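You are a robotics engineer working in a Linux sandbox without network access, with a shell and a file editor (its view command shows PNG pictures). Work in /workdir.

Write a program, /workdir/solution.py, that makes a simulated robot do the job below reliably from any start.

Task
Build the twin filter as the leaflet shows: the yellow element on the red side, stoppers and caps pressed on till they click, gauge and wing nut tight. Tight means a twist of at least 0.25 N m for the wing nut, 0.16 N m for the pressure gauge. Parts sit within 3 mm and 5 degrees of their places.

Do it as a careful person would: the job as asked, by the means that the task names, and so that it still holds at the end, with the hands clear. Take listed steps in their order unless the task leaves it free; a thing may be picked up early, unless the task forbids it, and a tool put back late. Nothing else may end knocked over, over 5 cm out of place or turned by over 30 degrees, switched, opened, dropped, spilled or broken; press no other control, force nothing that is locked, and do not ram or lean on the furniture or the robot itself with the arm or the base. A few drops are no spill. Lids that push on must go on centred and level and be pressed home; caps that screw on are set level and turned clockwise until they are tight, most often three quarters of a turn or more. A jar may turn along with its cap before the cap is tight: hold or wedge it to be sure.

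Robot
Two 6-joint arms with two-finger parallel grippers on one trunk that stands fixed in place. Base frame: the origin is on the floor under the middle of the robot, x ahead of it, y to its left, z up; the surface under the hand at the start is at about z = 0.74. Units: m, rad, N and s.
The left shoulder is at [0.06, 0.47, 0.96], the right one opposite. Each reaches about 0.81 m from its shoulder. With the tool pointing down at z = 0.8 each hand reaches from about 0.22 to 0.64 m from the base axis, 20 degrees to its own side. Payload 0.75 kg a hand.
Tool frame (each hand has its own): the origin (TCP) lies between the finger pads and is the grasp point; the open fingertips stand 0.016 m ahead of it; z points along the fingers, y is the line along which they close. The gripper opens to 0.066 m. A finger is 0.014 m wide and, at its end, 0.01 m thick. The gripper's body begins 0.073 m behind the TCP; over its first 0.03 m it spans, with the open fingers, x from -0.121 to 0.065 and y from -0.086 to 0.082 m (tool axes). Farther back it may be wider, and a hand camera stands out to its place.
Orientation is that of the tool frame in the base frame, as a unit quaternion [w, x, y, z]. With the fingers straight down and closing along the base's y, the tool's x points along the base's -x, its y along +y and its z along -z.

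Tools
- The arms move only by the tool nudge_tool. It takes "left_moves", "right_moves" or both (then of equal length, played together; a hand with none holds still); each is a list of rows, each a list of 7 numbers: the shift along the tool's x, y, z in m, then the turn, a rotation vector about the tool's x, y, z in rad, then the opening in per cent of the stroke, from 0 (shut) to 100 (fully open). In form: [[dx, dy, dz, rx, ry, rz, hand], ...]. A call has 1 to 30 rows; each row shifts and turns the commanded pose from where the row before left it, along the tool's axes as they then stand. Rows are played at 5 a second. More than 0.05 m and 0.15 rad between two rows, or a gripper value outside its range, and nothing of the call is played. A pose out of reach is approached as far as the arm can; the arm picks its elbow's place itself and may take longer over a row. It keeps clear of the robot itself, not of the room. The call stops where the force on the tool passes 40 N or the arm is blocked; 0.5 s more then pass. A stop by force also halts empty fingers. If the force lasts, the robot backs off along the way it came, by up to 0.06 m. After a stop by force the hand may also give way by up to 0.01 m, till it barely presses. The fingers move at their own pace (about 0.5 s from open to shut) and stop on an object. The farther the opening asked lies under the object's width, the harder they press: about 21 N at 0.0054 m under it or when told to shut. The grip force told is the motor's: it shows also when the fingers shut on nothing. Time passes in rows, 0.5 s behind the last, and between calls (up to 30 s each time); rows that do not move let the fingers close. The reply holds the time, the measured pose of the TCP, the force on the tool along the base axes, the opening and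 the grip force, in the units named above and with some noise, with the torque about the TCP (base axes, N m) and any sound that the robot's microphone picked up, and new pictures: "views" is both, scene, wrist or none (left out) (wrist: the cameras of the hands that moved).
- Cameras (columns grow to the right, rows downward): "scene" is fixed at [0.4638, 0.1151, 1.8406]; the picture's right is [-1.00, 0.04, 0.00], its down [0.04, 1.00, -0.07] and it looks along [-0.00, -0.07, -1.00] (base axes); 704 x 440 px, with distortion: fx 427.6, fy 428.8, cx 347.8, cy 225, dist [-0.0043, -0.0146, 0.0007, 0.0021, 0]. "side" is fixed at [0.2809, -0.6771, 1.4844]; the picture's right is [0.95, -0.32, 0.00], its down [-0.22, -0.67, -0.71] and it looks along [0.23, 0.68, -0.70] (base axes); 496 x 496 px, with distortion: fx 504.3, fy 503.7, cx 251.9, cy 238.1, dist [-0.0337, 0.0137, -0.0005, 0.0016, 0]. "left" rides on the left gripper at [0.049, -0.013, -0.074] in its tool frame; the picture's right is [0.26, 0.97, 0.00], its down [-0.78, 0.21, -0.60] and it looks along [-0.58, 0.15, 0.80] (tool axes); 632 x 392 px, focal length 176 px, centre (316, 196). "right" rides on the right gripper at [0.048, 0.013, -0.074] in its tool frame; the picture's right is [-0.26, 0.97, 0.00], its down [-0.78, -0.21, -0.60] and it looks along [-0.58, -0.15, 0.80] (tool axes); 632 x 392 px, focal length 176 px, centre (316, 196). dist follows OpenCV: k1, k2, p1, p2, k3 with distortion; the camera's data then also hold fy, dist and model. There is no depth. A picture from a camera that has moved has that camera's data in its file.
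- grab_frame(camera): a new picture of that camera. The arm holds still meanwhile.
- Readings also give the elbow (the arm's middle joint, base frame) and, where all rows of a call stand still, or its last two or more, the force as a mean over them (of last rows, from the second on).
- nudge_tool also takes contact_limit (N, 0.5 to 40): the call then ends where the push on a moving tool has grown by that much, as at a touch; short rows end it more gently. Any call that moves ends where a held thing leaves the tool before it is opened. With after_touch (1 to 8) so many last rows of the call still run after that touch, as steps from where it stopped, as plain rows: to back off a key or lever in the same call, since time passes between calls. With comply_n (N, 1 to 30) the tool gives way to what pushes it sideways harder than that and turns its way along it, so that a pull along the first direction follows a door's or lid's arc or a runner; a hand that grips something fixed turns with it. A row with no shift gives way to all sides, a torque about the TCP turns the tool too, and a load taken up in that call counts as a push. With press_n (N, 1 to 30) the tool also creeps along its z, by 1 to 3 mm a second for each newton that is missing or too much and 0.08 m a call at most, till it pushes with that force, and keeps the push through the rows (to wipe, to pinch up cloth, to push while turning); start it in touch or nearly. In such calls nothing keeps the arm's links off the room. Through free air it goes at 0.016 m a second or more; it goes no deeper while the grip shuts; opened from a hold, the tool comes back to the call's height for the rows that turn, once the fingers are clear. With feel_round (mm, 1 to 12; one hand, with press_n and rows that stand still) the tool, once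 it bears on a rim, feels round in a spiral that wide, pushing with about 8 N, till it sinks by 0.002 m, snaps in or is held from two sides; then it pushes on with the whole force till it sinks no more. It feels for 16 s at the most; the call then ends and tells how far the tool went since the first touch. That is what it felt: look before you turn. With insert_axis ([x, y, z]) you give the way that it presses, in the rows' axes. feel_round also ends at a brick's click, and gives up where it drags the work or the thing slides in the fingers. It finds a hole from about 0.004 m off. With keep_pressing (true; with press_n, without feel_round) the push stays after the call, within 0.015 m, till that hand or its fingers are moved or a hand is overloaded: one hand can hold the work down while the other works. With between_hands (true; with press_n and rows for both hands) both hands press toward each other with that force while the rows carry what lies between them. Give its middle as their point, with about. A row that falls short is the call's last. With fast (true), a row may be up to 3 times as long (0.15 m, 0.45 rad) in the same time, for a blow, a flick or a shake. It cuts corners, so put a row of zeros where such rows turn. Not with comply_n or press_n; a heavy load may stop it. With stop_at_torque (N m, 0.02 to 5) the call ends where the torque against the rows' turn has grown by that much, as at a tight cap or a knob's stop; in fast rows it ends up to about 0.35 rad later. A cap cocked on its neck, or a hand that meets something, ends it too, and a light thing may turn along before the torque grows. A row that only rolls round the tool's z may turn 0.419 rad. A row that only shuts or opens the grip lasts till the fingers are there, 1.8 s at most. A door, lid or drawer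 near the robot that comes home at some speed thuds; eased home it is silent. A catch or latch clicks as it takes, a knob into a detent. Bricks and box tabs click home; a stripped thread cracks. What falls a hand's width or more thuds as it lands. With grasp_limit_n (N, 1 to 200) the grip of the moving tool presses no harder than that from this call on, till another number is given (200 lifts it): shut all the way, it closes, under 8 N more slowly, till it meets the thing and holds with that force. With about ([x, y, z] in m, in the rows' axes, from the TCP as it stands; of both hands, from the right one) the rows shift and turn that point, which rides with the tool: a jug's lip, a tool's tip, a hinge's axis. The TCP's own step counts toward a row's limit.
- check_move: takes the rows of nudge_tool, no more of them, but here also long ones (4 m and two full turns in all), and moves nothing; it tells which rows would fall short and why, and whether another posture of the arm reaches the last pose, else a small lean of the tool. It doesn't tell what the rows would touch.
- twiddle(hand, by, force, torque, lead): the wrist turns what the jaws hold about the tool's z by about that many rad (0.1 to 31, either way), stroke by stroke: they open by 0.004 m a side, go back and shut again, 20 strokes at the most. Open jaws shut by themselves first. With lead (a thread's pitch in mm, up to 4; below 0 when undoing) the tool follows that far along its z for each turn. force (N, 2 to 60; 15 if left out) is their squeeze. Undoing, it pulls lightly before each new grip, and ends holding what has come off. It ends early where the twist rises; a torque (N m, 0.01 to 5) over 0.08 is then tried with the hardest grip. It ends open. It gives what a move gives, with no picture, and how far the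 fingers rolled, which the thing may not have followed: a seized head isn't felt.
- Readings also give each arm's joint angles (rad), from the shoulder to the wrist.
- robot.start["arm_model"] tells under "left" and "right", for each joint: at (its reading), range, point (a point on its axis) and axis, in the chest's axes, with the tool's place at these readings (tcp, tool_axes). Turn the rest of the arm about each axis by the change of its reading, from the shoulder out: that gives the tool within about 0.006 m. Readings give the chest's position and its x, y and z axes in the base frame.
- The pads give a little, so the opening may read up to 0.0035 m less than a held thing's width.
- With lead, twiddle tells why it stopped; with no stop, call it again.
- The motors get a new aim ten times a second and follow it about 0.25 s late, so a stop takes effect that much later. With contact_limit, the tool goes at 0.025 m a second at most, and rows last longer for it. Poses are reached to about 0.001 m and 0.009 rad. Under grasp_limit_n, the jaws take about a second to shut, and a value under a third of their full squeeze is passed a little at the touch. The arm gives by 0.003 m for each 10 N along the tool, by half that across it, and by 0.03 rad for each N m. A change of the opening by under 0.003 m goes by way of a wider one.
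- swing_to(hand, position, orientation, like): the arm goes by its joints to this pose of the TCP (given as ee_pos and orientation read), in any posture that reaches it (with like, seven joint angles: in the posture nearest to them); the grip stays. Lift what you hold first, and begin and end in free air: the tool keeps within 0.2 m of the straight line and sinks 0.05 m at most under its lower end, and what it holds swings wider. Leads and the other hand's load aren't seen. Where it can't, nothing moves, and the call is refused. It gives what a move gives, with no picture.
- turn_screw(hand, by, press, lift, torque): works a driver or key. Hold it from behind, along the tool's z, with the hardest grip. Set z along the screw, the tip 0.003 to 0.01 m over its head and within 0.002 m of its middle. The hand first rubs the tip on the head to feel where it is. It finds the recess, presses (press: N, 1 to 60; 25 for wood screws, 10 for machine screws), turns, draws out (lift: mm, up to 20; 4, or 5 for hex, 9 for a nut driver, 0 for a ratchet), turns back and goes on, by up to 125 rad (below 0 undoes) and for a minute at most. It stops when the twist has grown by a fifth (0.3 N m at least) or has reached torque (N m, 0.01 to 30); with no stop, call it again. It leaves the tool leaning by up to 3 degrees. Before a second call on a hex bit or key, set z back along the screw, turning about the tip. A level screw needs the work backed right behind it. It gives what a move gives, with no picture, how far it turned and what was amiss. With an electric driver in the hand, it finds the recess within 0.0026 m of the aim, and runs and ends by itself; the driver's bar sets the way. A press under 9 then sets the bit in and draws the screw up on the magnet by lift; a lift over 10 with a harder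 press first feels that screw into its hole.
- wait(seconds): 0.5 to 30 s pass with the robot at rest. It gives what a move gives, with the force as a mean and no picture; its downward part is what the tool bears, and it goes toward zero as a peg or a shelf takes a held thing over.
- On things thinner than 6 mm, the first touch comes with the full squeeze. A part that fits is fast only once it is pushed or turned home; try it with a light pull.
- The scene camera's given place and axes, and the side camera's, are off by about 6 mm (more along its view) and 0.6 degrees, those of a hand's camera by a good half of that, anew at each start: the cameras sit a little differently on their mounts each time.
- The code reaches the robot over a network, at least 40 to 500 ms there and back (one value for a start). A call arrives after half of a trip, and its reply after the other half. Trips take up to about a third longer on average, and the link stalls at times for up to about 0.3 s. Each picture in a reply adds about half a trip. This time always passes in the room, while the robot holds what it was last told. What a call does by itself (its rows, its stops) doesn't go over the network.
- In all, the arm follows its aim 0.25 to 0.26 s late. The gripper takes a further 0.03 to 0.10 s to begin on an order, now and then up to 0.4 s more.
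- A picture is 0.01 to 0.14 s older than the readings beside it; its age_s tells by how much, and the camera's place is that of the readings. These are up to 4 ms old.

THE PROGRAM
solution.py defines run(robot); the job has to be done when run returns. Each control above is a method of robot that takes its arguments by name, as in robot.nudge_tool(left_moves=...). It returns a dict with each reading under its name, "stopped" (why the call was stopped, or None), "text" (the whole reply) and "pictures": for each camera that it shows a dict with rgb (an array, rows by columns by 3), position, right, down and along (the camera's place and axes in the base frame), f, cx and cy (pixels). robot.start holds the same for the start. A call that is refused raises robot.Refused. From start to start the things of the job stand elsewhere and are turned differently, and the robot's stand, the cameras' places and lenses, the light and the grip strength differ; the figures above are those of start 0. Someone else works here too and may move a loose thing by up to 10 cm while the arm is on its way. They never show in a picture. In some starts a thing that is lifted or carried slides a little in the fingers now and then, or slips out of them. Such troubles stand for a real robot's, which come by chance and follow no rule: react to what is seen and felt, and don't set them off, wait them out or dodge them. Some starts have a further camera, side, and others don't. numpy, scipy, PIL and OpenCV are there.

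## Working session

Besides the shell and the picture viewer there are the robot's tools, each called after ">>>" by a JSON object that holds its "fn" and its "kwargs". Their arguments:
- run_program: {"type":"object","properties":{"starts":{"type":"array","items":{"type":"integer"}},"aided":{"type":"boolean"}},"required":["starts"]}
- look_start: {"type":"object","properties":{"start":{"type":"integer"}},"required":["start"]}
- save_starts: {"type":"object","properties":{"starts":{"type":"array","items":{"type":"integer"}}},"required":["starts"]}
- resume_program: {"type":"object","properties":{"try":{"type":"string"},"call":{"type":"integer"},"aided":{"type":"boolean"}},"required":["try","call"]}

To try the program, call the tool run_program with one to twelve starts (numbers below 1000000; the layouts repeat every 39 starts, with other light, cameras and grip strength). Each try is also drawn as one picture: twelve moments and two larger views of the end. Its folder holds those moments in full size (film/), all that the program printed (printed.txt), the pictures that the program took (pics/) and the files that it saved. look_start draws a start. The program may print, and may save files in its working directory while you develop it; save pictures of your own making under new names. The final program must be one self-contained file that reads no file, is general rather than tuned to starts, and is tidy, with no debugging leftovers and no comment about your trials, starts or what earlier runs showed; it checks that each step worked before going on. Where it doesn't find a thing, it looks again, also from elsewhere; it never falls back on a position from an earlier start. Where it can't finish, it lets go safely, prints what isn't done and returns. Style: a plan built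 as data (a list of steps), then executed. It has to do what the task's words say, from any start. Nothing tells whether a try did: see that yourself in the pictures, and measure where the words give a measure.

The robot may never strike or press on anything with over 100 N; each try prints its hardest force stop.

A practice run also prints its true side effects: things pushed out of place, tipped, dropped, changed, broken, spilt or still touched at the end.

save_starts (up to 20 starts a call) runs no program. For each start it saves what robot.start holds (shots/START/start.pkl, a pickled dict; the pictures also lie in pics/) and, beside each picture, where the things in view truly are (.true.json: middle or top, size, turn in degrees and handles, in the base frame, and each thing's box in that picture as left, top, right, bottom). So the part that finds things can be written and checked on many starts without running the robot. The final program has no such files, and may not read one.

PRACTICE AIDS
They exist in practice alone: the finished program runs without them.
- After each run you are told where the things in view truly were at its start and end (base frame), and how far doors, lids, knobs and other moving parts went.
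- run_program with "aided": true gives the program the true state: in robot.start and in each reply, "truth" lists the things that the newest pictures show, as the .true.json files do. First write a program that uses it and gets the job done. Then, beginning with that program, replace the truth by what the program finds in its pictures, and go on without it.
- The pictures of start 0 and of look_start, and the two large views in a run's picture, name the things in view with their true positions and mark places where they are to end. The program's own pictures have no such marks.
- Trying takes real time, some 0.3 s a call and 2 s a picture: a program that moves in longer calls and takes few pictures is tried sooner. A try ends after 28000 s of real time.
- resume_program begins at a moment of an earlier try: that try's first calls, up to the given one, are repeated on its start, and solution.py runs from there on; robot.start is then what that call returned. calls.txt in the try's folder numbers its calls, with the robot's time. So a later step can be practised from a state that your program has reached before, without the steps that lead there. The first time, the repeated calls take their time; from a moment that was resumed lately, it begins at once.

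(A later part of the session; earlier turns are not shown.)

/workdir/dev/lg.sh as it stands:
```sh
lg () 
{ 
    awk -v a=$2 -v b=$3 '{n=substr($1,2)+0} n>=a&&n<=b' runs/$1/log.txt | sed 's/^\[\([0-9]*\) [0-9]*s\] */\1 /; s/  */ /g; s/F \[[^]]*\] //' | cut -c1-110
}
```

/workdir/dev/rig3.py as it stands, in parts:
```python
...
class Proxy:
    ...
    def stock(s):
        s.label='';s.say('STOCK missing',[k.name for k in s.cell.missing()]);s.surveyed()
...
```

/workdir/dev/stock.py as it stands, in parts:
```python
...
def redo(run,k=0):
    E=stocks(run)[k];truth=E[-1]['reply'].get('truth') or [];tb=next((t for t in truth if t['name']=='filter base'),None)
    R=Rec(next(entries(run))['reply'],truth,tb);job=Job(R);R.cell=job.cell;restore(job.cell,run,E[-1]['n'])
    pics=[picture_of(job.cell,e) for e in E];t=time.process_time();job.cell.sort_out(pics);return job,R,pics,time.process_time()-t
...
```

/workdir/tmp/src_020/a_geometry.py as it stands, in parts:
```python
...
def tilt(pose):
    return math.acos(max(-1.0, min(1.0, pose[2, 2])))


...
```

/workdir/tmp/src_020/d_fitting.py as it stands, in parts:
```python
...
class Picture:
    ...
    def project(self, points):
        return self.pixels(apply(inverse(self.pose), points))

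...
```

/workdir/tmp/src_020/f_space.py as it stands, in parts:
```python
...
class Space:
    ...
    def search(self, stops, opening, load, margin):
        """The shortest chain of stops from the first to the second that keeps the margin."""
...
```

View /workdir/tmp/c.png

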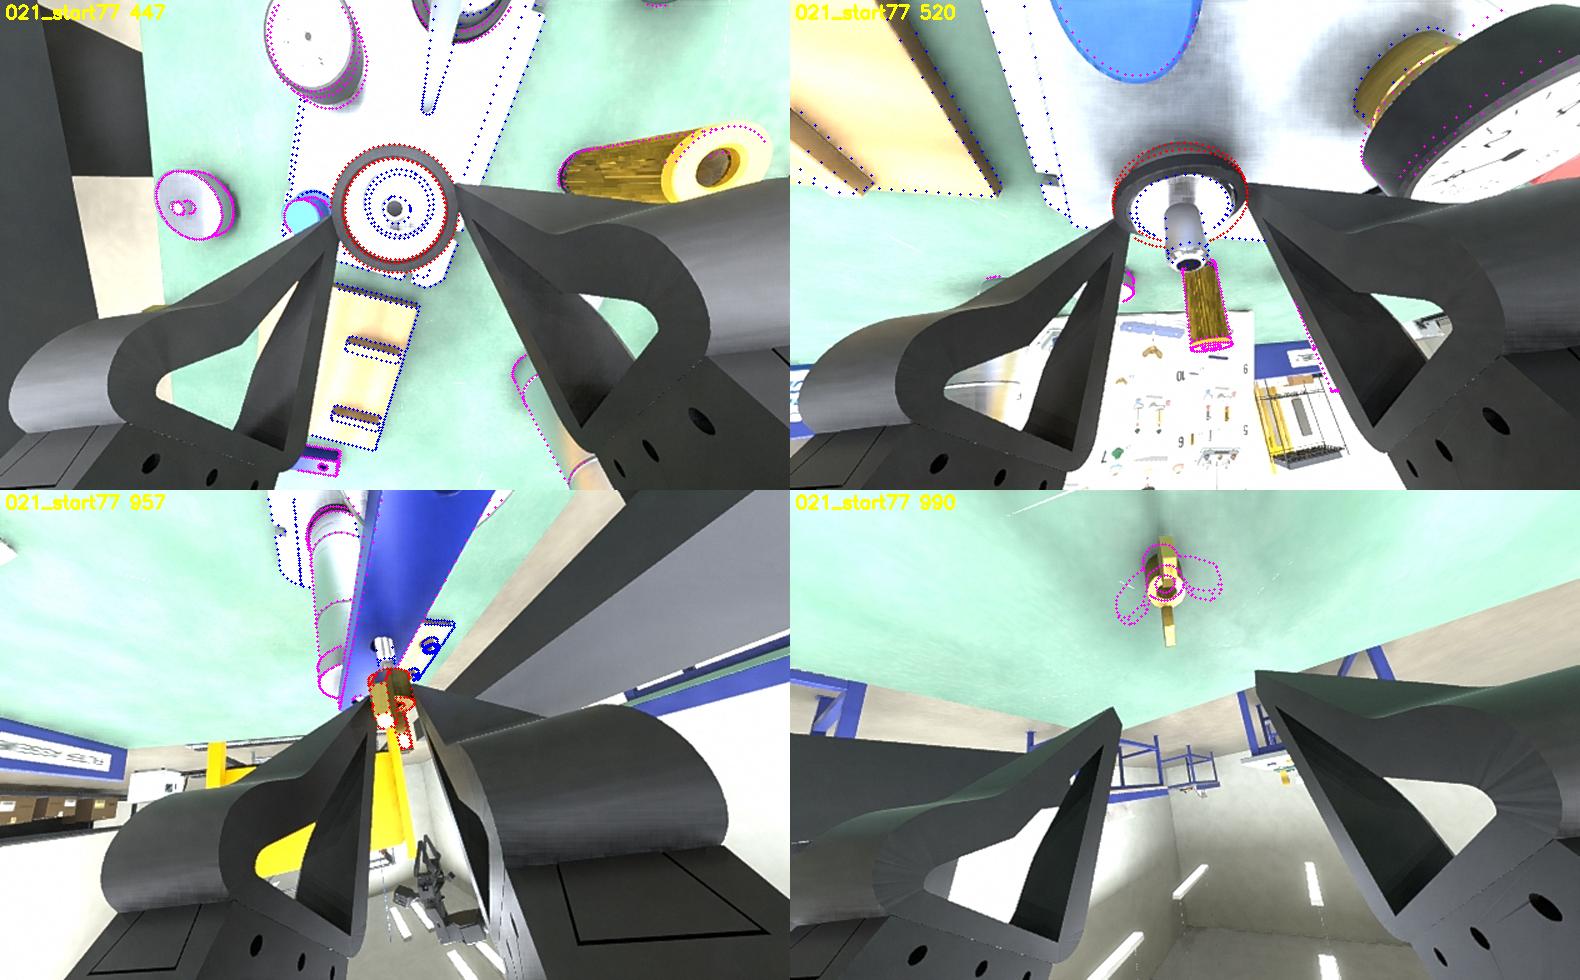

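```bash
cd /workdir; source dev/lg.sh; lg 021_start72 596 632 | head -30; echo ...; lg 021_start72 1150 1215 | grep -v "turn \| base " | head -36; echo; lg 021_start146 838 900 | grep -v "turn \| base " | head -40
```

```text
596 to 33 [ 0.3 -0.3 32.8] tilt 0.1 op 52.1 
597 to 30 [ 0.6 1.1 28.9] tilt 0.4 op 52.1 
598 to 27 [-0.1 0.3 27.4] tilt 0.2 op 52.1 
599 to 24 [ 0.7 0.9 24.5] tilt 0.4 op 52.1 
600 to 22 [ 0.2 0.3 23.5] tilt 0.2 op 52.1 
601 held 0.77 223 False [ 0.6 0.1 0.3 0.3 -0.5 0.1] op 52.1
601 base 0.61 332 [ 0.4 -0.4 -0.5 -0.1 -0. 0.2]
601 hover [ 1.5 1.1 21.7] tilt 0.3 op 52.1 
603 held 0.73 223 False [ 0.7 0.1 0.3 0.3 -0.5 0. ] op 52.1
603 base 0.62 326 [-0.6 -0.6 -0.7 0.1 0. -0.2]
603 hover [-0.4 -0.2 21.1] tilt 0.1 op 52.1 
604 to 16 [ 0.1 1.8 16. ] tilt 0.2 op 52.1 
605 to 13 [-1.1 -0.4 15.7] tilt 0.1 op 52.1 
606 TROUBLE the seal ring has slipped out
612 scene base 0.68 [ 0.4 0.3 -0.2 -0. -0. 0.1]
628 STOCK missing []
628 MOVE lay a seal ring on the blue side | left seal ring cost 1.0 cpu 103
628 grasp 0 lean 0 az 10 cost 1.0 raised 0.0
631 sight 0.83 133 sur 1 False [ 0.4 -0.2 -0.1 -0.9 0.4 0. ]
631 grasp 0 lean 0 az 10 cost 1.0 raised 0.0
...
1151 next right 48 cost -5.6 lean 10
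1155 part 0.71 [ 0.5 -0.2 -0.2 0.1 -0.1 -0.5] h 3.3
1157 at grasp 0 [ 1.4 -0.6 0.9 -0.2 -0.2 -0.1] 
1159 gripped 46.8 force 31.9
1167 next right 48 cost -5.6 lean 10
1171 part 0.70 [ 0.3 -0.6 -0.7 0.1 -0.1 0.8] h 2.7
1176 at grasp 3 [ 0. 1.2 9.3 0.4 -0.2 0.4] 
1179 gripped 0.0 force 25.3
1180 TROUBLE the jaws did not close on the wing nut
1201 STOCK missing []
1201 next left 48 cost -2.9 lean 0
1205 part 0.77 [ 0.2 -0.1 0. 0. 0.2 0.3] h 2.7
1208 at grasp -2 [-0.6 1.3 -3.4 0.5 0.4 0. ] 
1210 gripped 46.8 force 31.9

838 to 3 [-1. 0.7 5.1] tilt 0.3 op 25.9 
839 to -0 [-0.3 1.9 2.5] tilt 0.5 op 25.9 
840 to -4 [-0.8 1.7 0.9] tilt 0.7 op 25.9 
844 inspect 0.81 175 False [ 1. 0.1 0.6 -0.4 -0.2 0. ]
844 DONE lay the yoke over the rod and the lids None
846 MOVE screw on the wing nut | right wing nut cost 4.7 cpu 151
846 grasp 0 lean 50 az 1 cost 4.7 raised -2.5
848 sight 0.66 147 sur 7 False [-0.1 -0.8 -0.5 0.8 1.1 -2. ]
848 grasp 0 lean 50 az 1 cost 4.9 raised -1.8
850 sight 0.61 146 sur 4 False [ 0.2 -0.4 -0. 0.7 0.9 -0.8]
850 grasp 0 lean 50 az 1 cost 4.9 raised -1.7
853 at grasp 0 [-1.7 0.2 4.5 0.2 -0.3 0.4] STRAINED
854 TROUBLE the right fingers met something
873 found wing nut 0.71 [ 313. -404. 749.] tilt 91 
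873 STOCK missing []
873 MOVE screw on the wing nut | right wing nut cost 4.7 cpu 170
873 grasp 0 lean -60 az 0 cost 5.5 raised -1.9
875 sight 0.67 152 sur 5 True [-0.1 0. 0.4 3.3 11.4 -1.1]
875 grasp 0 lean -60 az 0 cost 5.7 raised -1.8
877 sight 0.68 150 sur 1 False [ 0.2 -0.6 -0.4 -0.1 0.4 0.2]
877 grasp 0 lean -60 az 0 cost 5.6 raised -1.5
882 at grasp 0 [-1.5 0.4 -0.4 0.1 0.2 -0. ] 
884 gripped 45.9 force 32.8
886 held 0.67 143 SLID [ -0.3 -0.1 0.3 -13.2 0.9 7.9] op 45.9
889 held 0.74 142 False [ 0.1 0.2 0. 0. 0.8 -0.1] op 45.9
889 hover [ 0.6 -0.3 21.3] tilt 0.3 op 45.9 
891 held 0.74 142 False [ 0.1 0.2 -0.1 -0. 0.7 -0.1] op 45.9
891 hover [-0.1 0.5 16.5] tilt 0.4 op 45.9 
892 to 11 [ 0.2 0.3 12. ] tilt 0.2 op 45.9 
893 to 8 [-0.4 0.5 9.8] tilt 0.2 op 45.9 
894 to 5 [-0.2 -0.2 8.2] tilt 0.3 op 45.9 
895 to 4 [0. 0. 8.3] tilt 0.3 op 45.9 
896 TEXT ['stopped in row 6 (right hand): the held thing left the tool; the commanded pose is now the measured
896 TROUBLE the right arm was stopped: stopped in row 6 (right hand): the held thing left the tool; the comman
```

```bash
cd /workdir/dev; python pics.py 021_start72 553 977 1176 021_start146 846
```

```text
ok
```

View /workdir/tmp/c.png

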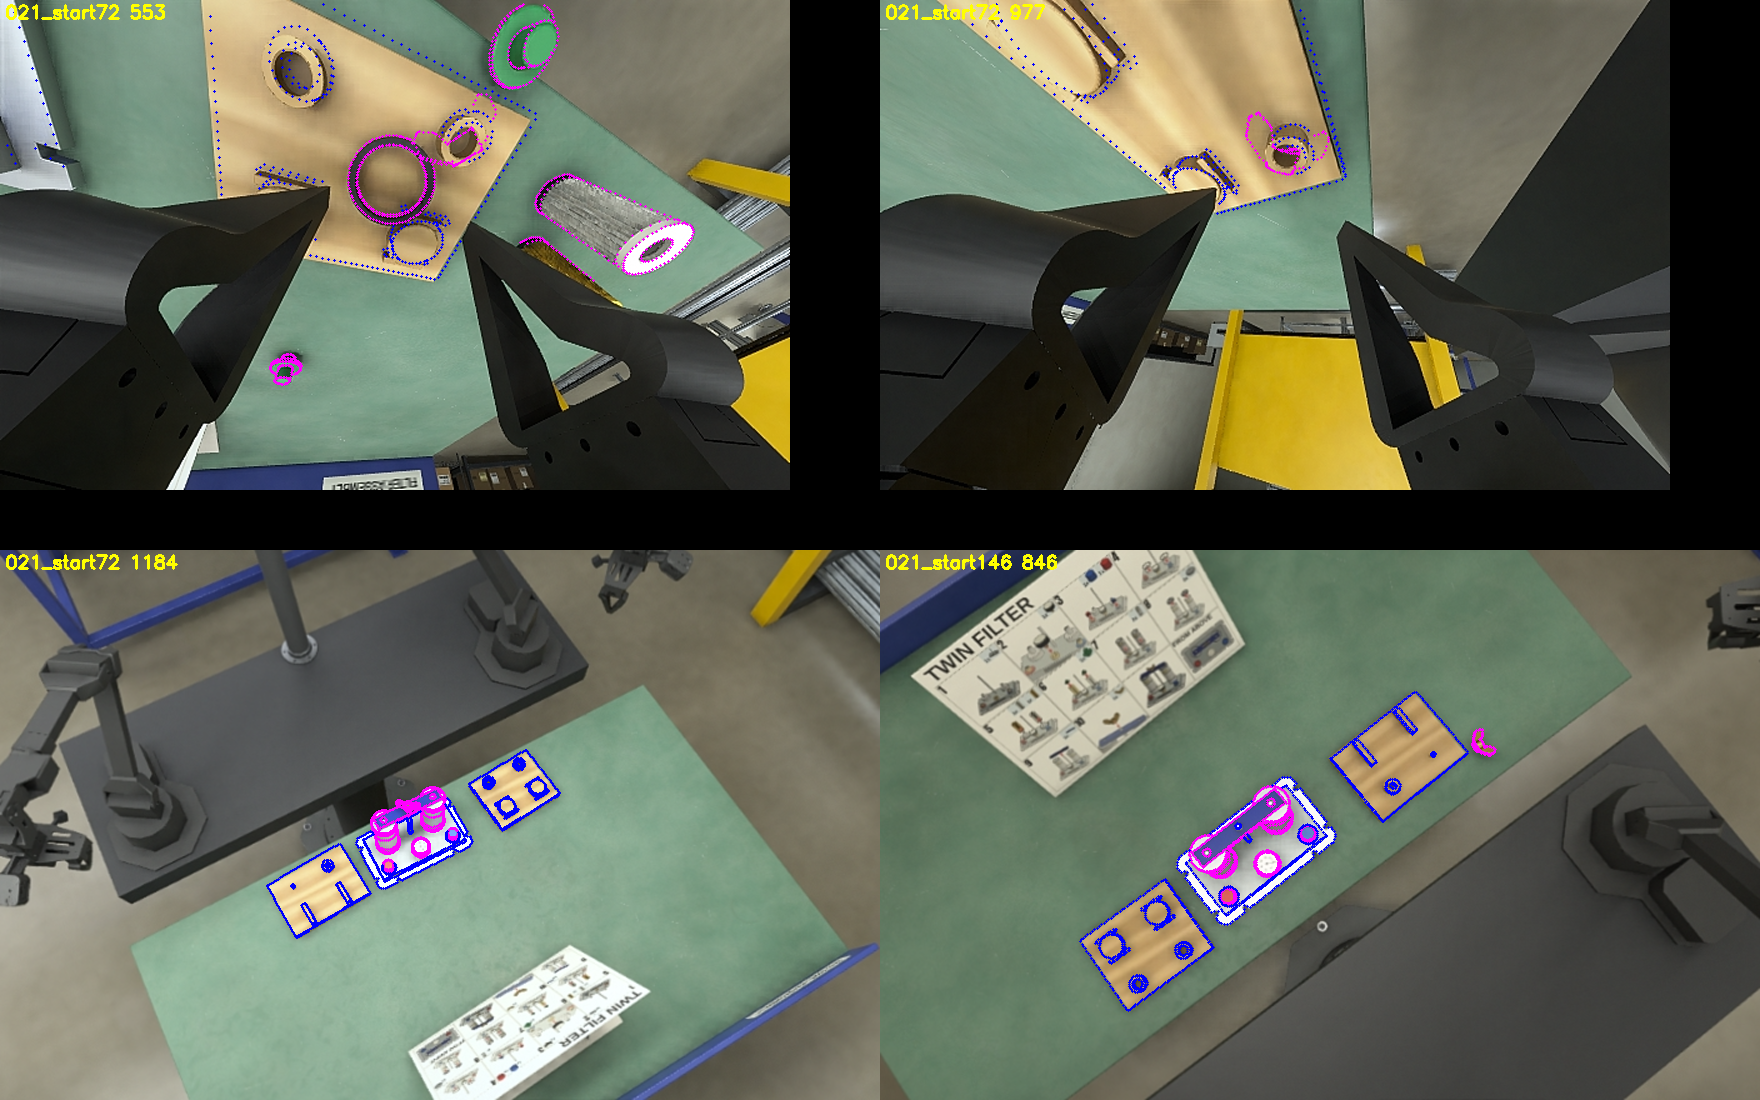

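```bash
cd /workdir; cat > tmp/a16.py <<'E'
import sys; sys.path[:0]=['/workdir/dev']
from stock import *
run,name=sys.argv[1:3];P=np.array(sys.argv[3:6],float)*1e-3
class R2(Rec):
    def found(s,merit,part,take,least):
        if name in part.kind.name: print('%.2f'%merit,(part.middle*1e3).round(),'tilt %.0f'%(tilt(part.pose)/DEG),take,least)
import stock;stock.Rec=R2
job,R,pics,t=stock.redo(run,0);tiles=[]
for p in pics:
    u,v=p.project(P).round().astype(int)
    if 0<u<p.width and 0<v<p.height:
        im=cv2.copyMakeBorder(p.rgb,60,60,60,60,0)[v:v+120,u:u+120];tiles.append(cv2.resize(im,None,fx=2,fy=2,interpolation=cv2.INTER_CUBIC))
cv2.imwrite('/workdir/tmp/c_%s.png'%name,np.hstack(tiles)[:,:,::-1])
E
cd dev; (python ../tmp/a16.py 021_start72 nut 504 -96 753 > ../tmp/o1.txt & python ../tmp/a16.py 021_start102 tube 606 -222 797 > ../tmp/o2.txt; wait); cat ../tmp/o1.txt ../tmp/o2.txt; grep "found.*tube" ../runs/021_start102/log.txt; python - <<'E'
import cv2,numpy as np
a,b=[cv2.imread('/workdir/tmp/c_%s.png'%n) for n in('nut','tube')];W=max(a.shape[1],b.shape[1])
cv2.imwrite('/workdir/tmp/c.png',np.vstack([np.pad(x,((0,0),(0,W-x.shape[1]),(0,0))) for x in(a,b)]))
E
cd ..; python - <<'E'
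import re,glob,numpy as np
G=[]
for f in sorted(glob.glob('runs/021*/log.txt')):
    for l in open(f):
        m=re.search(r'at grasp (\S+) \[(.*?)\]',l)
        if m: G.append((float(m[1]),*map(float,m[2].split()[:3])))
a=np.array(G);print(len(a),np.percentile(a[:,3],[0,1,5,10,50,90,95,99,100]).round(1),np.sort(a[:,3])[-12:],np.sort(a[:,3])[:12])
for s in np.unique(a[:,0]): print(s,(a[:,0]==s).sum(),np.percentile(a[a[:,0]==s,3],[0,10,50,90,100]).round(1))
E
```

```text
0.64 [359. 450. 751.] tilt 89 False 0.9
0.57 [355. 468. 750.] tilt 90 False 0.9
0.54 [328. 497. 749.] tilt 113 False 0.9
0.63 [301. 332. 758.] tilt 113 False 0.7
0.58 [308. 244. 757.] tilt 118 False 0.7
0.56 [384. 344. 757.] tilt 114 False 0.7
0.72 [ 548. -258.  748.] tilt 115 False 0.78
0.58 [510. -26. 749.] tilt 90 False 0.78
0.54 [514. -25. 748.] tilt 114 False 0.78
0.39 [ 254. -519.  754.] tilt 179 False 0.78
0.38 [ 254. -500.  754.] tilt 179 False 0.78
0.38 [ 262. -637.  749.] tilt 91 False 0.78
0.63 [301. 332. 758.] tilt 113 True 0.58
0.58 [308. 244. 757.] tilt 118 False 0.58
0.56 [384. 344. 757.] tilt 114 False 0.58
1.15 [ 520. -482.  755.] tilt 1 True 0.9
1.05 [ 641. -461.  754.] tilt 1 True 0.9
0.70 [ 278. -439.  764.] tilt 148 False 0.9
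0.42 [344. 567. 766.] tilt 94 False 0.9
0.42 [305. 566. 766.] tilt 94 False 0.9
0.38 [426. 565. 766.] tilt 92 False 0.9
0.34 [709. 570. 766.] tilt 90 False 0.9
0.42 [344. 567. 766.] tilt 94 False 0.7
0.42 [305. 566. 766.] tilt 94 False 0.7
0.38 [426. 565. 766.] tilt 92 False 0.7
0.36 [599. 570. 766.] tilt 94 False 0.7
0.42 [344. 567. 766.] tilt 94 False 0.78
0.42 [305. 566. 766.] tilt 94 False 0.78
0.39 [266. 565. 766.] tilt 92 False 0.78
0.38 [634. 570. 767.] tilt 94 False 0.78
0.38 [426. 565. 766.] tilt 92 False 0.78
0.36 [599. 570. 766.] tilt 94 False 0.78
0.34 [709. 570. 766.] tilt 90 False 0.78
0.42 [344. 567. 766.] tilt 94 False 0.58
0.42 [305. 566. 766.] tilt 94 False 0.58
0.38 [426. 565. 766.] tilt 92 False 0.58
0.36 [599. 570. 766.] tilt 94 False 0.58
[61 201s]   found tube lid 1.15 [ 520. -482.  755.] tilt 1 
[61 201s]   found tube lid 1.05 [ 641. -461.  754.] tilt 1 
[615 1295s]   found polished tube 0.73 [ 607. -213.  797.] tilt 0 
[648 1410s]   found polished tube 0.93 [ 604. -289.  765.] tilt 91 
[648 1410s]   found polished tube 0.83 [ 601. -101.  797.] tilt 0 
447 [-3.4 -2.3 -1.7 -1.4  0.   1.4  1.7  2.7  9.3] [1.9 1.9 1.9 1.9 1.9 2.  2.7 2.7 4.2 4.5 4.8 9.3] [-3.4 -2.6 -2.3 -2.3 -2.3 -2.2 -2.2 -2.2 -2.1 -2.1 -2.1 -2. ]
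-2.0 23 [-3.4 -1.7 -0.7 -0.1  4.2]
0.0 372 [-2.6 -1.3  0.   1.3  4.8]
1.5 40 [-2.2 -1.6 -0.2  1.7  1.9]
3.0 9 [-1.1 -0.9  1.9  4.   9.3]
5.0 3 [-1.3 -1.1 -0.5  2.1  2.7]
```

View /workdir/tmp/c.png

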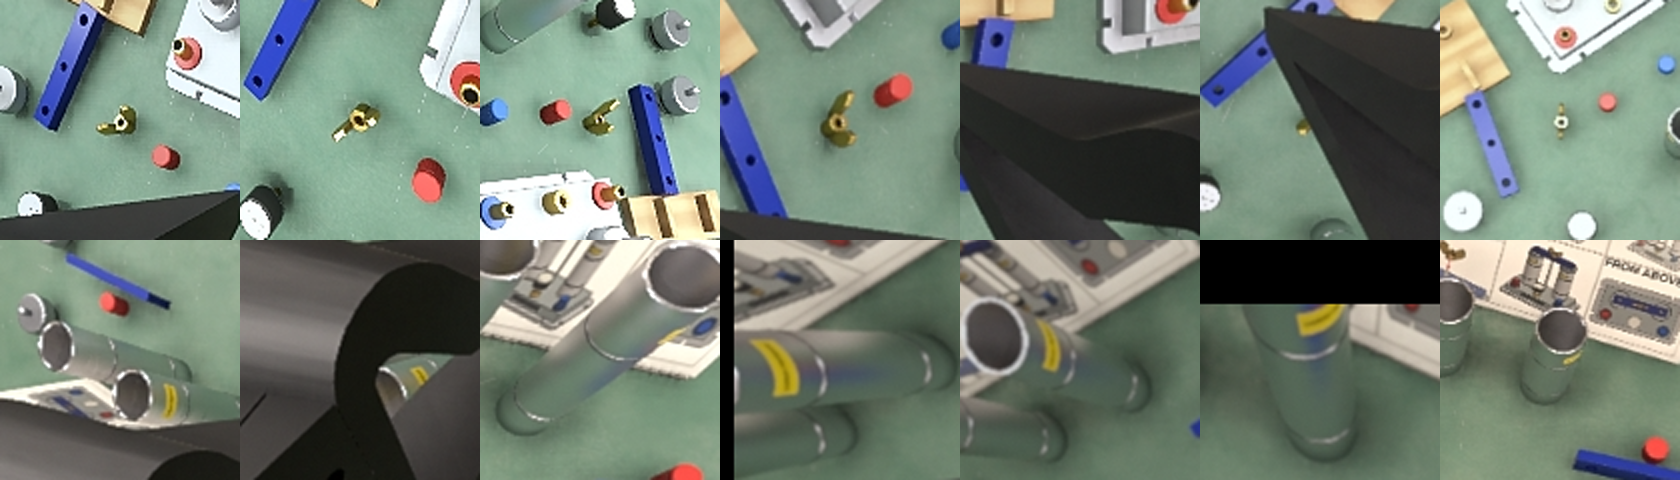

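```bash
cd /workdir; ls; wc -l src/*.py; ls dev tmp | head -120
```

```text
dev
pics
runs
shots
solution.py
src
start0
tmp
   100 src/a_geometry.py
   114 src/b_shapes.py
   278 src/c_arm.py
   264 src/d_fitting.py
   206 src/e_parts.py
   299 src/ee_finding.py
   127 src/f_space.py
    62 src/g_calibration.py
   117 src/h_grasps.py
   312 src/i_cell.py
   426 src/j_handling.py
   198 src/k_planning.py
   184 src/l_job.py
  2687 total
dev:
__pycache__
ba.py
build.py
common.py
crops.py
data.py
desc.py
ed.py
lg.sh
names.py
pics.py
probe1.py
probe2.py
probe3.py
probe4.py
probe5.py
probe6.py
rig.py
rig2.py
rig3.py
scr.py
stock.py
stub.py
stub_drop.py
view.py
x0.py

tmp:
a.png
a1.py
a10.py
a11.py
a12.py
a13.py
a14.py
a15.py
a16.py
a17.py
a18.py
a19.py
a2.py
a20.py
a3.py
a4.py
a5.py
a6.py
a7.py
a8.py
a9.py
arms8.pkl
b.png
base0.py
base1.pkl
base1.py
base2.pkl
base2.py
brd.py
brd2.py
built.py
c.png
c_nut.png
c_tube.png
cal1.py
cal2.py
cal3.py
close.py
col.py
col2.py
colours.pkl
crop.py
dbg.py
det.py
det2.py
det3.py
e1.py
e2.py
e3.py
e4.py
e5.py
e6.py
edge.pkl
fake.py
fallback_020.py
feas.py
feas.txt
feas2.py
fing.py
fing2.py
fing3.py
fix0.pkl
fix1.pkl
fix10.pkl
fix11.pkl
fix12.pkl
fix13.pkl
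fix14.pkl
fix15.pkl
fix16.pkl
fix17.pkl
fix18.pkl
fix19.pkl
fix2.pkl
fix20.pkl
fix21.pkl
fix22.pkl
fix23.pkl
fix24.pkl
fix25.pkl
fix26.pkl
fix27.pkl
fix28.pkl
fix29.pkl
fix3.pkl
fix30.pkl
fix31.pkl
fix32.pkl
fix33.pkl
fix34.pkl
fix35.pkl
```

```bash
cd /workdir; cat src/ee_finding.py
```

```text
from e_parts import *  #dev


# ---------------------------------------------------------------- finding loose parts

MAT = (125, 150, 128)
PALETTE = {
    "black": [(35, 37, 32), (58, 61, 55), (76, 80, 72), (82, 70, 52)],
    "grey": [(100, 99, 92), (122, 120, 112), (150, 148, 142), (185, 183, 182), (215, 212, 212), (248, 244, 244)],
    "green": [(35, 86, 46), (58, 116, 70), (81, 145, 94), (100, 165, 111), (116, 185, 128)],
    "red": [(98, 34, 27), (162, 65, 55), (232, 100, 92)],
    "blue": [(25, 40, 85), (45, 70, 135), (55, 70, 166), (100, 142, 225)],
    "yellow": [(75, 58, 17), (112, 85, 25), (160, 125, 42), (205, 175, 85), (246, 224, 115)],
    "wood": [(115, 88, 55), (168, 133, 90), (205, 165, 115), (235, 198, 143)],
    "mat": [(70, 86, 72), (100, 121, 102), MAT, (152, 176, 152)],
}
PATCHES = {ELEMENT_SHAPE: ((-1, 12, 0.4), (-1, 16.8, 3), (1, 12, 75), (1, 16.8, 72.6)),
           GAUGE_SHAPE: ((-1, 14, 17.5), (1, 10, 35.5))}
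VOXEL, LAYERS, HALO = 4 * MM, 30, 9 * MM
SPOTS = np.moveaxis(np.mgrid[0.16:0.82:VOXEL, -0.72:0.72:VOXEL, TABLE:TABLE + 1], 0, -1)[:, :, 0]


def gap_to(bodies, points):
    """How far the points are from the nearest of the bodies."""
    flat = np.reshape(points, (-1, 3))
    gaps = [shape.distance(apply(inverse(pose), flat)) for shape, pose in bodies]
    return np.min(gaps + [np.ones(len(flat))], 0).reshape(np.shape(points)[:-1])


def value_at(chart, points):
    """What a chart of the table's spots holds under these points."""
    cells = np.round((points - SPOTS[0, 0])[..., :2] / VOXEL).astype(int).clip(0, np.subtract(chart.shape, 1))
    return chart[cells[..., 0], cells[..., 1]]


def floor_under(bodies, spots):
    """The height of what a part would stand on at each spot of the table: the table, a board or the base."""
    return TABLE + np.max([top * (gap_to(bodies, spots + UP * (top - 3 * MM)) < 0) for top in (BOARD_TOP, BLOCK_TOP)], 0)


def resting(kind, slant, yaw):
    """The part's pose as it lies tilted by slant on the plane z = 0, its middle over the origin."""
    axes = rot_z(yaw) @ turns(0, slant)
    sink = (kind.shape.points @ axes[2]).min() - 0.7 * MM if slant else 0.0
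    return frame((*-(axes @ kind.shape.middle)[:2], -sink), axes)


@lru_cache(None)
def rest_poses(kind):
    """All the ways in which a part may lie, each with its outline from above (x, y, z in voxels and
    direction) and the voxels of a halo round it."""
    shape, entries = kind.shape, []
    step = min(30 * DEG, max(10 * DEG, 0.01 / shape.reach))
    for slant in kind.rests:
        turn = (step if kind.round else math.pi) if slant % 180 == 0 or kind is YOKE else 2 * math.pi
        for yaw in np.arange(0, turn, step):
            pose = resting(kind, slant * DEG, yaw)
            eye = apply(inverse(pose), (1e-3, 0, 0.15 + shape.reach))
            points, tangents = shape.edges(eye)
            seen = np.flatnonzero(~shape.hides(points, eye) & (np.abs(tangents @ pose[2, :3]) < 0.8))
            seen = seen[np.linspace(0, len(seen) - 1, 29).astype(int)]
            outline, along = apply(pose, points[seen]), tangents[seen] @ pose[:3, :3].T
            bins = np.round(np.arctan2(along[:, 0], -along[:, 1]) / math.pi * 8).astype(int) % 8
            halo = outline + 1.3 * HALO * turns(2, np.arange(len(outline)) * 2.4)[:, :, 0]
            halo = halo[~shape.hides(apply(inverse(pose), halo * (1, 1, 0)), apply(inverse(pose), UP * 3), HALO / 2)]
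            entries.append((pose, np.c_[np.round(outline / VOXEL).astype(int), bins], np.round(halo / VOXEL).astype(int)))
    return entries


def pixel_clues(picture, covers):
    """For each pixel: its likeness to each paint, its edge as if that lay level (cosine and sine of
    twice the angle) and a 1; all weighted by how well it shows the table, which the covers hide."""
    coarse = np.moveaxis(np.mgrid[1.5:picture.width:4, 1.5:picture.height:4], 0, -1).swapaxes(0, 1)
    ground, eye = picture.on_level(coarse.reshape(-1, 2), TABLE), picture.pose[:3, 3]
    distance = np.linalg.norm(ground - eye, axis=1)
    weight = (picture.focal[0] * 2.5 * MM / distance).clip(0, 1) ** 2 * ((eye[2] - TABLE) / distance) ** 2
    for shape, pose in picture.screens + covers:
        weight[shape.hides(apply(inverse(pose), ground), apply(inverse(pose), eye), 3 * MM)] = 0
    on_mat = (weight > 0) & (np.abs(ground[:, :2] - (0.45, 0)) < (0.22, 0.6)).all(1)
    colours = picture.rgb[coarse[..., 1].astype(int), coarse[..., 0].astype(int)].reshape(-1, 3)[on_mat].astype(float)
    greener = colours[:, 1] / (colours[:, 0] + 20)
    balance = (MAT / np.median(colours[greener >= np.median(greener)], 0)).astype(np.float32)
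    scale = np.array([0.06, 0.25, 0.25], np.float32)
    tones = (to_tones(cv2.GaussianBlur(picture.rgb, (0, 0), 0.5) * balance) * scale).reshape(-1, 3).T
    fits = np.array([(shades @ tones - (shades ** 2).sum(1)[:, None] / 2).max(0)
                     for shades in (to_tones(shades) * scale for shades in PALETTE.values())])
    shares = np.exp(fits - fits.max(0))
    clues = [cv2.dilate(share, np.ones((3, 3))) for share in (shares / shares.sum(0)).reshape(-1, *picture.rgb.shape[:2])]
    strength, angle = picture.edges()
    rows, columns = np.indices(angle.shape, np.float32)
    cos, sin = np.cos(angle), np.sin(angle)
    planes = np.dstack([cos, sin, ((picture.centre[0] - columns) * cos + (picture.centre[1] - rows) * sin) / picture.focal[0]])
    level = 2 * np.arctan2(planes @ picture.pose[1, :3], planes @ picture.pose[0, :3])
    clues += [3 * cv2.GaussianBlur(strength * wave(level), (0, 0), 1.0) for wave in (np.cos, np.sin)]
    weight = cv2.resize(weight.reshape(coarse.shape[:2]), angle.shape[::-1])
    return [(clue * weight).astype(np.float32) for clue in clues + [1]]


def clue_volumes(pictures, covers, floor):
    """What the pictures agree on in the voxels over the floor: a volume for each paint and two for edges."""
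    steps = np.round((floor - TABLE) / VOXEL).astype(int)
    totals = [np.zeros((LAYERS + steps.max(), *floor.shape), np.float32) for _ in range(len(PALETTE) + 3)]
    for picture in pictures:
        lens = np.vstack([np.c_[np.diag(picture.focal), picture.centre], UP]) @ picture.pose[:3, :3].T
        for clue, volume in zip(pixel_clues(picture, covers), totals):
            for index, layer in enumerate(volume):
                corner = SPOTS[0, 0] + UP * index * VOXEL - picture.pose[:3, 3]
                layer += cv2.warpPerspective(clue, lens @ np.c_[(0, VOXEL, 0), (VOXEL, 0, 0), corner], floor.shape[::-1],
                                             flags=cv2.INTER_NEAREST | cv2.WARP_INVERSE_MAP)
    layers, weight = steps + np.arange(LAYERS)[:, None, None], totals.pop() + 0.15
    return {name: np.take_along_axis(totals.pop(0) / weight, layers, 0) for name in [*PALETTE, "cos", "sin"]}


def table_top(volumes):
    """Which spots lie on the table: those within the outline of the mat."""
    _, labels, stats, _ = cv2.connectedComponentsWithStats((volumes["mat"][0] > 0.6).astype(np.uint8))
    patches = 1 + np.flatnonzero(stats[1:, cv2.CC_STAT_AREA] > 400)
    hull = cv2.convexHull(np.argwhere(np.isin(labels, patches))[:, ::-1].astype(np.int32))
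    return cv2.fillConvexPoly(np.zeros(labels.shape, np.uint8), hull, 1)


def rest_scores(kind, volumes, glare):
    """For each rest pose and each spot, how well the part's edges and paint fit there; glare pales the paint."""
    rim, (rows, columns) = math.ceil((kind.shape.reach + 2 * HALO) / VOXEL), SPOTS.shape[:2]
    paint = sum(volumes[name] for name in {*kind.paints.split(), *("grey", "wood") * glare}).clip(0, 1)
    paint, cos, sin = (np.pad(volume, ((0, 0), (rim, rim), (rim, rim))) for volume in (paint, volumes["cos"], volumes["sin"]))

    def window(volume, x, y, z):
        return volume[min(max(z, 0), LAYERS - 1), rim + x:, rim + y:][:rows, :columns]

    scores = []
    for _, outline, halo in rest_poses(kind):
        edges = sum(window(cos, x, y, z) * math.cos(way * math.pi / 4) + window(sin, x, y, z) * math.sin(way * math.pi / 4)
                    for x, y, z, way in outline) / len(outline)
        colour = (sum(window(paint, *voxel[:3]) for voxel in outline) / len(outline)
                  - 0.5 * sum(window(paint, *voxel) for voxel in halo) / len(halo))
        scores.append(edges.clip(0) * colour.clip(0))
    return np.sqrt(scores)


def rest_doubt(kind, pose, uneven):
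    """How far a part may be from a rest pose; on uneven ground it may lean."""
    yaw = 0.1 if kind.round and math.sin(tilt(pose)) < 0.1 else 8
    return spread((3, 3, 5), (10, 10, yaw)) if uneven else spread((3, 3, 1), (1.5, 1.5, yaw))


def shade_vote(views, shape, pose):
    """How well the pictures agree with the light and dark patches of an element or the gauge, from -1 to 1."""
    votes = [0.0]
    for view in views:
        for sign, radius, z in PATCHES[shape]:
            points = np.array(circle(radius, z)) * MM
            points = apply(pose, points[~shape.hides(points, apply(inverse(pose), view.pose[:3, 3]))])
            votes.extend(sign * (view.brightness(points) - 165))
    return math.tanh(np.mean(votes) / 20)


def bore_vote(views, pose):
    """Whether the pictures show a cap's dark bore at the end where this pose has it, from -1 to 1."""
    votes, weights = [0.0], [0.5]
    for view in views:
        for sign, z in ((1, 0.7), (-1, 17.2)):
            way = apply(inverse(pose), view.pose[:3, 3]) - UP * z * MM
            size = -sign * way[2] / (way @ way) * 8.3 * MM * view.focal[0]
            rim, bore = (view.brightness(apply(pose, np.array(circle(radius, z)) * MM)) for radius in (10.1, 4.5))
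            if size > 2.5 and min(len(rim), len(bore)) > 7:
                votes.append(sign * math.tanh((np.median(rim) - np.median(bore) - 13) / 8))
                weights.append(size - 2.5)
    return np.average(votes, weights=weights)


def vetted(kind, views, fit):
    """The fit, with less score if it has the gauge's dial or a cap's bore where the pictures show none."""
    vote = shade_vote(views, kind.shape, fit.pose) if kind is GAUGE else bore_vote(views, fit.pose) if kind.shape is CAP_SHAPE else 0
    return replace(fit, score=fit.score + 0.2 * min(0, vote))


def fit_resting(kind, views, poses, uneven, slack=1):
    """The best fit of a part that lies in about one of these poses; a yoke may also be propped up at one end."""
    shifts, starts = np.c_[np.mgrid[-6:7:2, -6:7:2].reshape(2, -1).T * MM, np.zeros((49, 4))], []
    for pose in poses:
        probes = edge_probes(views, kind.shape, pose, 200)
        if probes:
            scores = rate_twists(probes, pose, shifts, slack)[0]
            starts.append((scores.max(), nudged(pose, shifts[scores.argmax()])))
    starts = [pose for _, pose in sorted(starts, key=lambda start: -start[0])]
    slants = [round(tilt(pose) / DEG) for pose in starts]
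    starts = [pose for rank, pose in enumerate(starts) if rank < 3 or slants[rank] not in slants[:rank]]
    fits = [refine(views, kind.shape, pose, pose, rest_doubt(kind, pose, False)) for pose in starts]
    if uneven and fits:
        pose = max(fits, key=Fit.merit).pose
        fits.append(locate(views, kind.shape, shifted(pose, UP * 2 * MM), rest_doubt(kind, pose, True), 2))
    if kind is YOKE and fits:
        pose = max(fits, key=Fit.merit).pose
        doubt = spread((8, 8, 4), (3, 3, 3))
        fits += [locate(views, kind.shape, nudged(pose, np.r_[UP * 9 * MM, pose[:3, 1] * slope * DEG]), doubt, 2)
                 for slope in (-9, 9)]
    fits = [vetted(kind, views, fit) for fit in fits]
    return max(fits, key=lambda fit: fit.merit() * (1 + 0.12 * fit.pose[2, 2]), default=None)


def upended(shape, pose):
    """The pose of a body turned end for end in the same place."""
    return pose @ frame(2 * shape.middle * UP, turns(0, math.pi))


def as_part(kind, views, fit):
    """The part that a fit shows. A yoke on its edge is a kind of its own till it is pushed over."""
    part = Part(kind, fit.pose, fit.cov + spread(1, 0.3))
    if kind.shape is ELEMENT_SHAPE and shade_vote(views, kind.shape, fit.pose) < 0:
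        part.pose = upended(kind.shape, fit.pose)
    if kind is YOKE and abs(fit.pose[2, 2]) < 0.55:
        axes = fit.pose[:3, :3] @ turns(0, -math.copysign(math.pi / 2, fit.pose[2, 1]))
        part.kind, part.pose = EDGEWISE_YOKE, frame(part.middle - axes @ EDGEWISE_YOKE.shape.middle, axes)
    return part


def sunk_in(part, shape, pose):
    """Whether the part would have to lie in that body."""
    core = 0.85 * apply(part.pose, part.kind.shape.points) + 0.15 * part.middle
    return (gap_to([(shape, pose)], core) < 0).mean() > 0.08


def overlap(one, other):
    return sunk_in(one, other.kind.shape, other.pose) or sunk_in(other, one.kind.shape, one.pose)


def rival_fit(kind, views, fit):
    """The best fit of a small part as lying in another way, where the given fit leaves room for doubt."""
    shape, rivals = kind.shape, []
    if shape in (CAP_SHAPE, STOPPER_SHAPE):
        rivals.append(vetted(kind, views, locate(views, shape, upended(shape, fit.pose), spread(1, 2), 2, 500)))
    if fit.score < 0.6 and shape.reach < 35 * MM and not kind.reversible:
        foot = (*apply(fit.pose, shape.middle)[:2], apply(fit.pose, shape.points)[:, 2].min() - 0.7 * MM)
        poses = [shifted(pose, foot) for pose, _, _ in rest_poses(kind) if pose[:3, 2] @ fit.pose[:3, 2] < 0.87]
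        rivals.append(fit_resting(kind, views, poses, False, 3))
    return max(filter(None, rivals), key=Fit.merit, default=None)


def find_parts(pictures, kinds, fixed, covers, allowed, glare):
    """Likely parts of these kinds as (merit, part), the likeliest first, and the spots of the table top.

    fixed are the bodies that parts may lie on; where the covers are in view, nothing is looked for.
    """
    floor, found = floor_under(fixed, SPOTS), []
    volumes = clue_volumes(pictures, covers, floor)
    table = table_top(volumes)
    for kind in kinds:
        scores = rest_scores(kind, volumes, glare)
        best = scores.max(0) * allowed * cv2.dilate(table, np.ones((3, 3)))
        least = max(0.25, 0.6 * best.max())
        for _ in range(kind.count + 2 + 3 * glare):
            if best.max() < least:
                break
            spot = SPOTS[np.unravel_index(best.argmax(), best.shape)]
            away = np.linalg.norm(SPOTS - spot, axis=2)
            best[away < max(0.025, 0.8 * kind.shape.reach)] = 0
            near = scores[:, away < 0.014]
            places = np.c_[SPOTS[away < 0.014, :2], floor[away < 0.014]][near.argmax(1)]
            ranked = [way for way in np.argsort(-near.max(1)) if near[way].max() > 0.65 * near.max()]
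            slants = [round(tilt(rest_poses(kind)[way][0]) / DEG) for way in ranked]
            ways = [way for rank, way in enumerate(ranked) if rank < 8 or slants[:rank].count(slants[rank]) < 2]
            poses = [shifted(rest_poses(kind)[way][0], places[way]) for way in ways]
            views = [picture.among(fixed + covers, kind.shape, poses[0]) for picture in pictures]
            fit = fit_resting(kind, views, poses, gap_to(fixed, spot + UP * 4 * MM) < kind.shape.reach)
            if fit:
                found.append((fit.score + near.max() / 2, as_part(kind, views, fit)))
    return sorted(found, key=lambda entry: -entry[0]), table > 0


def changed_patches(before, now, table):
    """The pixels of the largest patches of the table in which two scene pictures differ."""
    apart = np.linalg.norm(cv2.GaussianBlur(now.tones - before.tones, (0, 0), 1), axis=2)
    outlines, patches = cv2.findContours((apart > 14).astype(np.uint8), cv2.RETR_EXTERNAL, cv2.CHAIN_APPROX_SIMPLE)[0], []
    for outline in outlines:
        pixels = np.argwhere(cv2.fillConvexPoly(np.zeros(apart.shape, np.uint8), cv2.convexHull(outline), 1))[:, ::-1]
        if len(pixels) > 30 and value_at(table, now.on_level(pixels, TABLE)).any():
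            patches.append(pixels)
    return sorted(patches, key=len, reverse=True)[:4]


def fit_in_patch(kind, pictures, bodies, pixels):
    """The best fits of a part that leans in any way on anything, behind these pixels of the last picture."""
    rng, shape, starts = np.random.default_rng(0), kind.shape, {slant: [] for slant in kind.rests}
    spots = pictures[-1].on_level(rng.choice(pixels, 6000), TABLE + 0.2 * rng.uniform(0.1, 1, (6000, 1)) ** 2)
    gaps = np.minimum(gap_to(bodies, spots), spots[:, 2] - TABLE)
    spots = spots[(gaps > -8 * MM) & (gaps < shape.reach)][:700]
    centre = np.median(spots, 0)
    views = [picture.among(bodies, shape, frame(centre - shape.middle)) for picture in pictures]
    for index, slant in enumerate(np.resize(kind.rests, 160)):
        axes = rot(rng.normal(size=3) * 30 * DEG * index / 160) @ rot_z(2.4 * index) @ turns(0, slant * DEG)
        pose = frame(centre - axes @ shape.middle, axes)
        probes = edge_probes(views, shape, pose, 120)
        if probes:
            scores = rate_twists(probes, pose, np.c_[spots - centre, 0 * spots], 3)[0]
            starts[slant].append((scores.max(), shifted(pose, spots[scores.argmax()] - centre)))
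    starts = [pose for each in starts.values() for _, pose in sorted(each, key=lambda start: -start[0])[:16 // len(starts)]]
    fits = [vetted(kind, views, locate(views, shape, pose, spread(5, 12), 1, 400)) for pose in starts]
    return [(fit.merit() / math.sqrt(max(each.count for each in fits) + 1) + 0.65, as_part(kind, views, fit)) for fit in fits]
```

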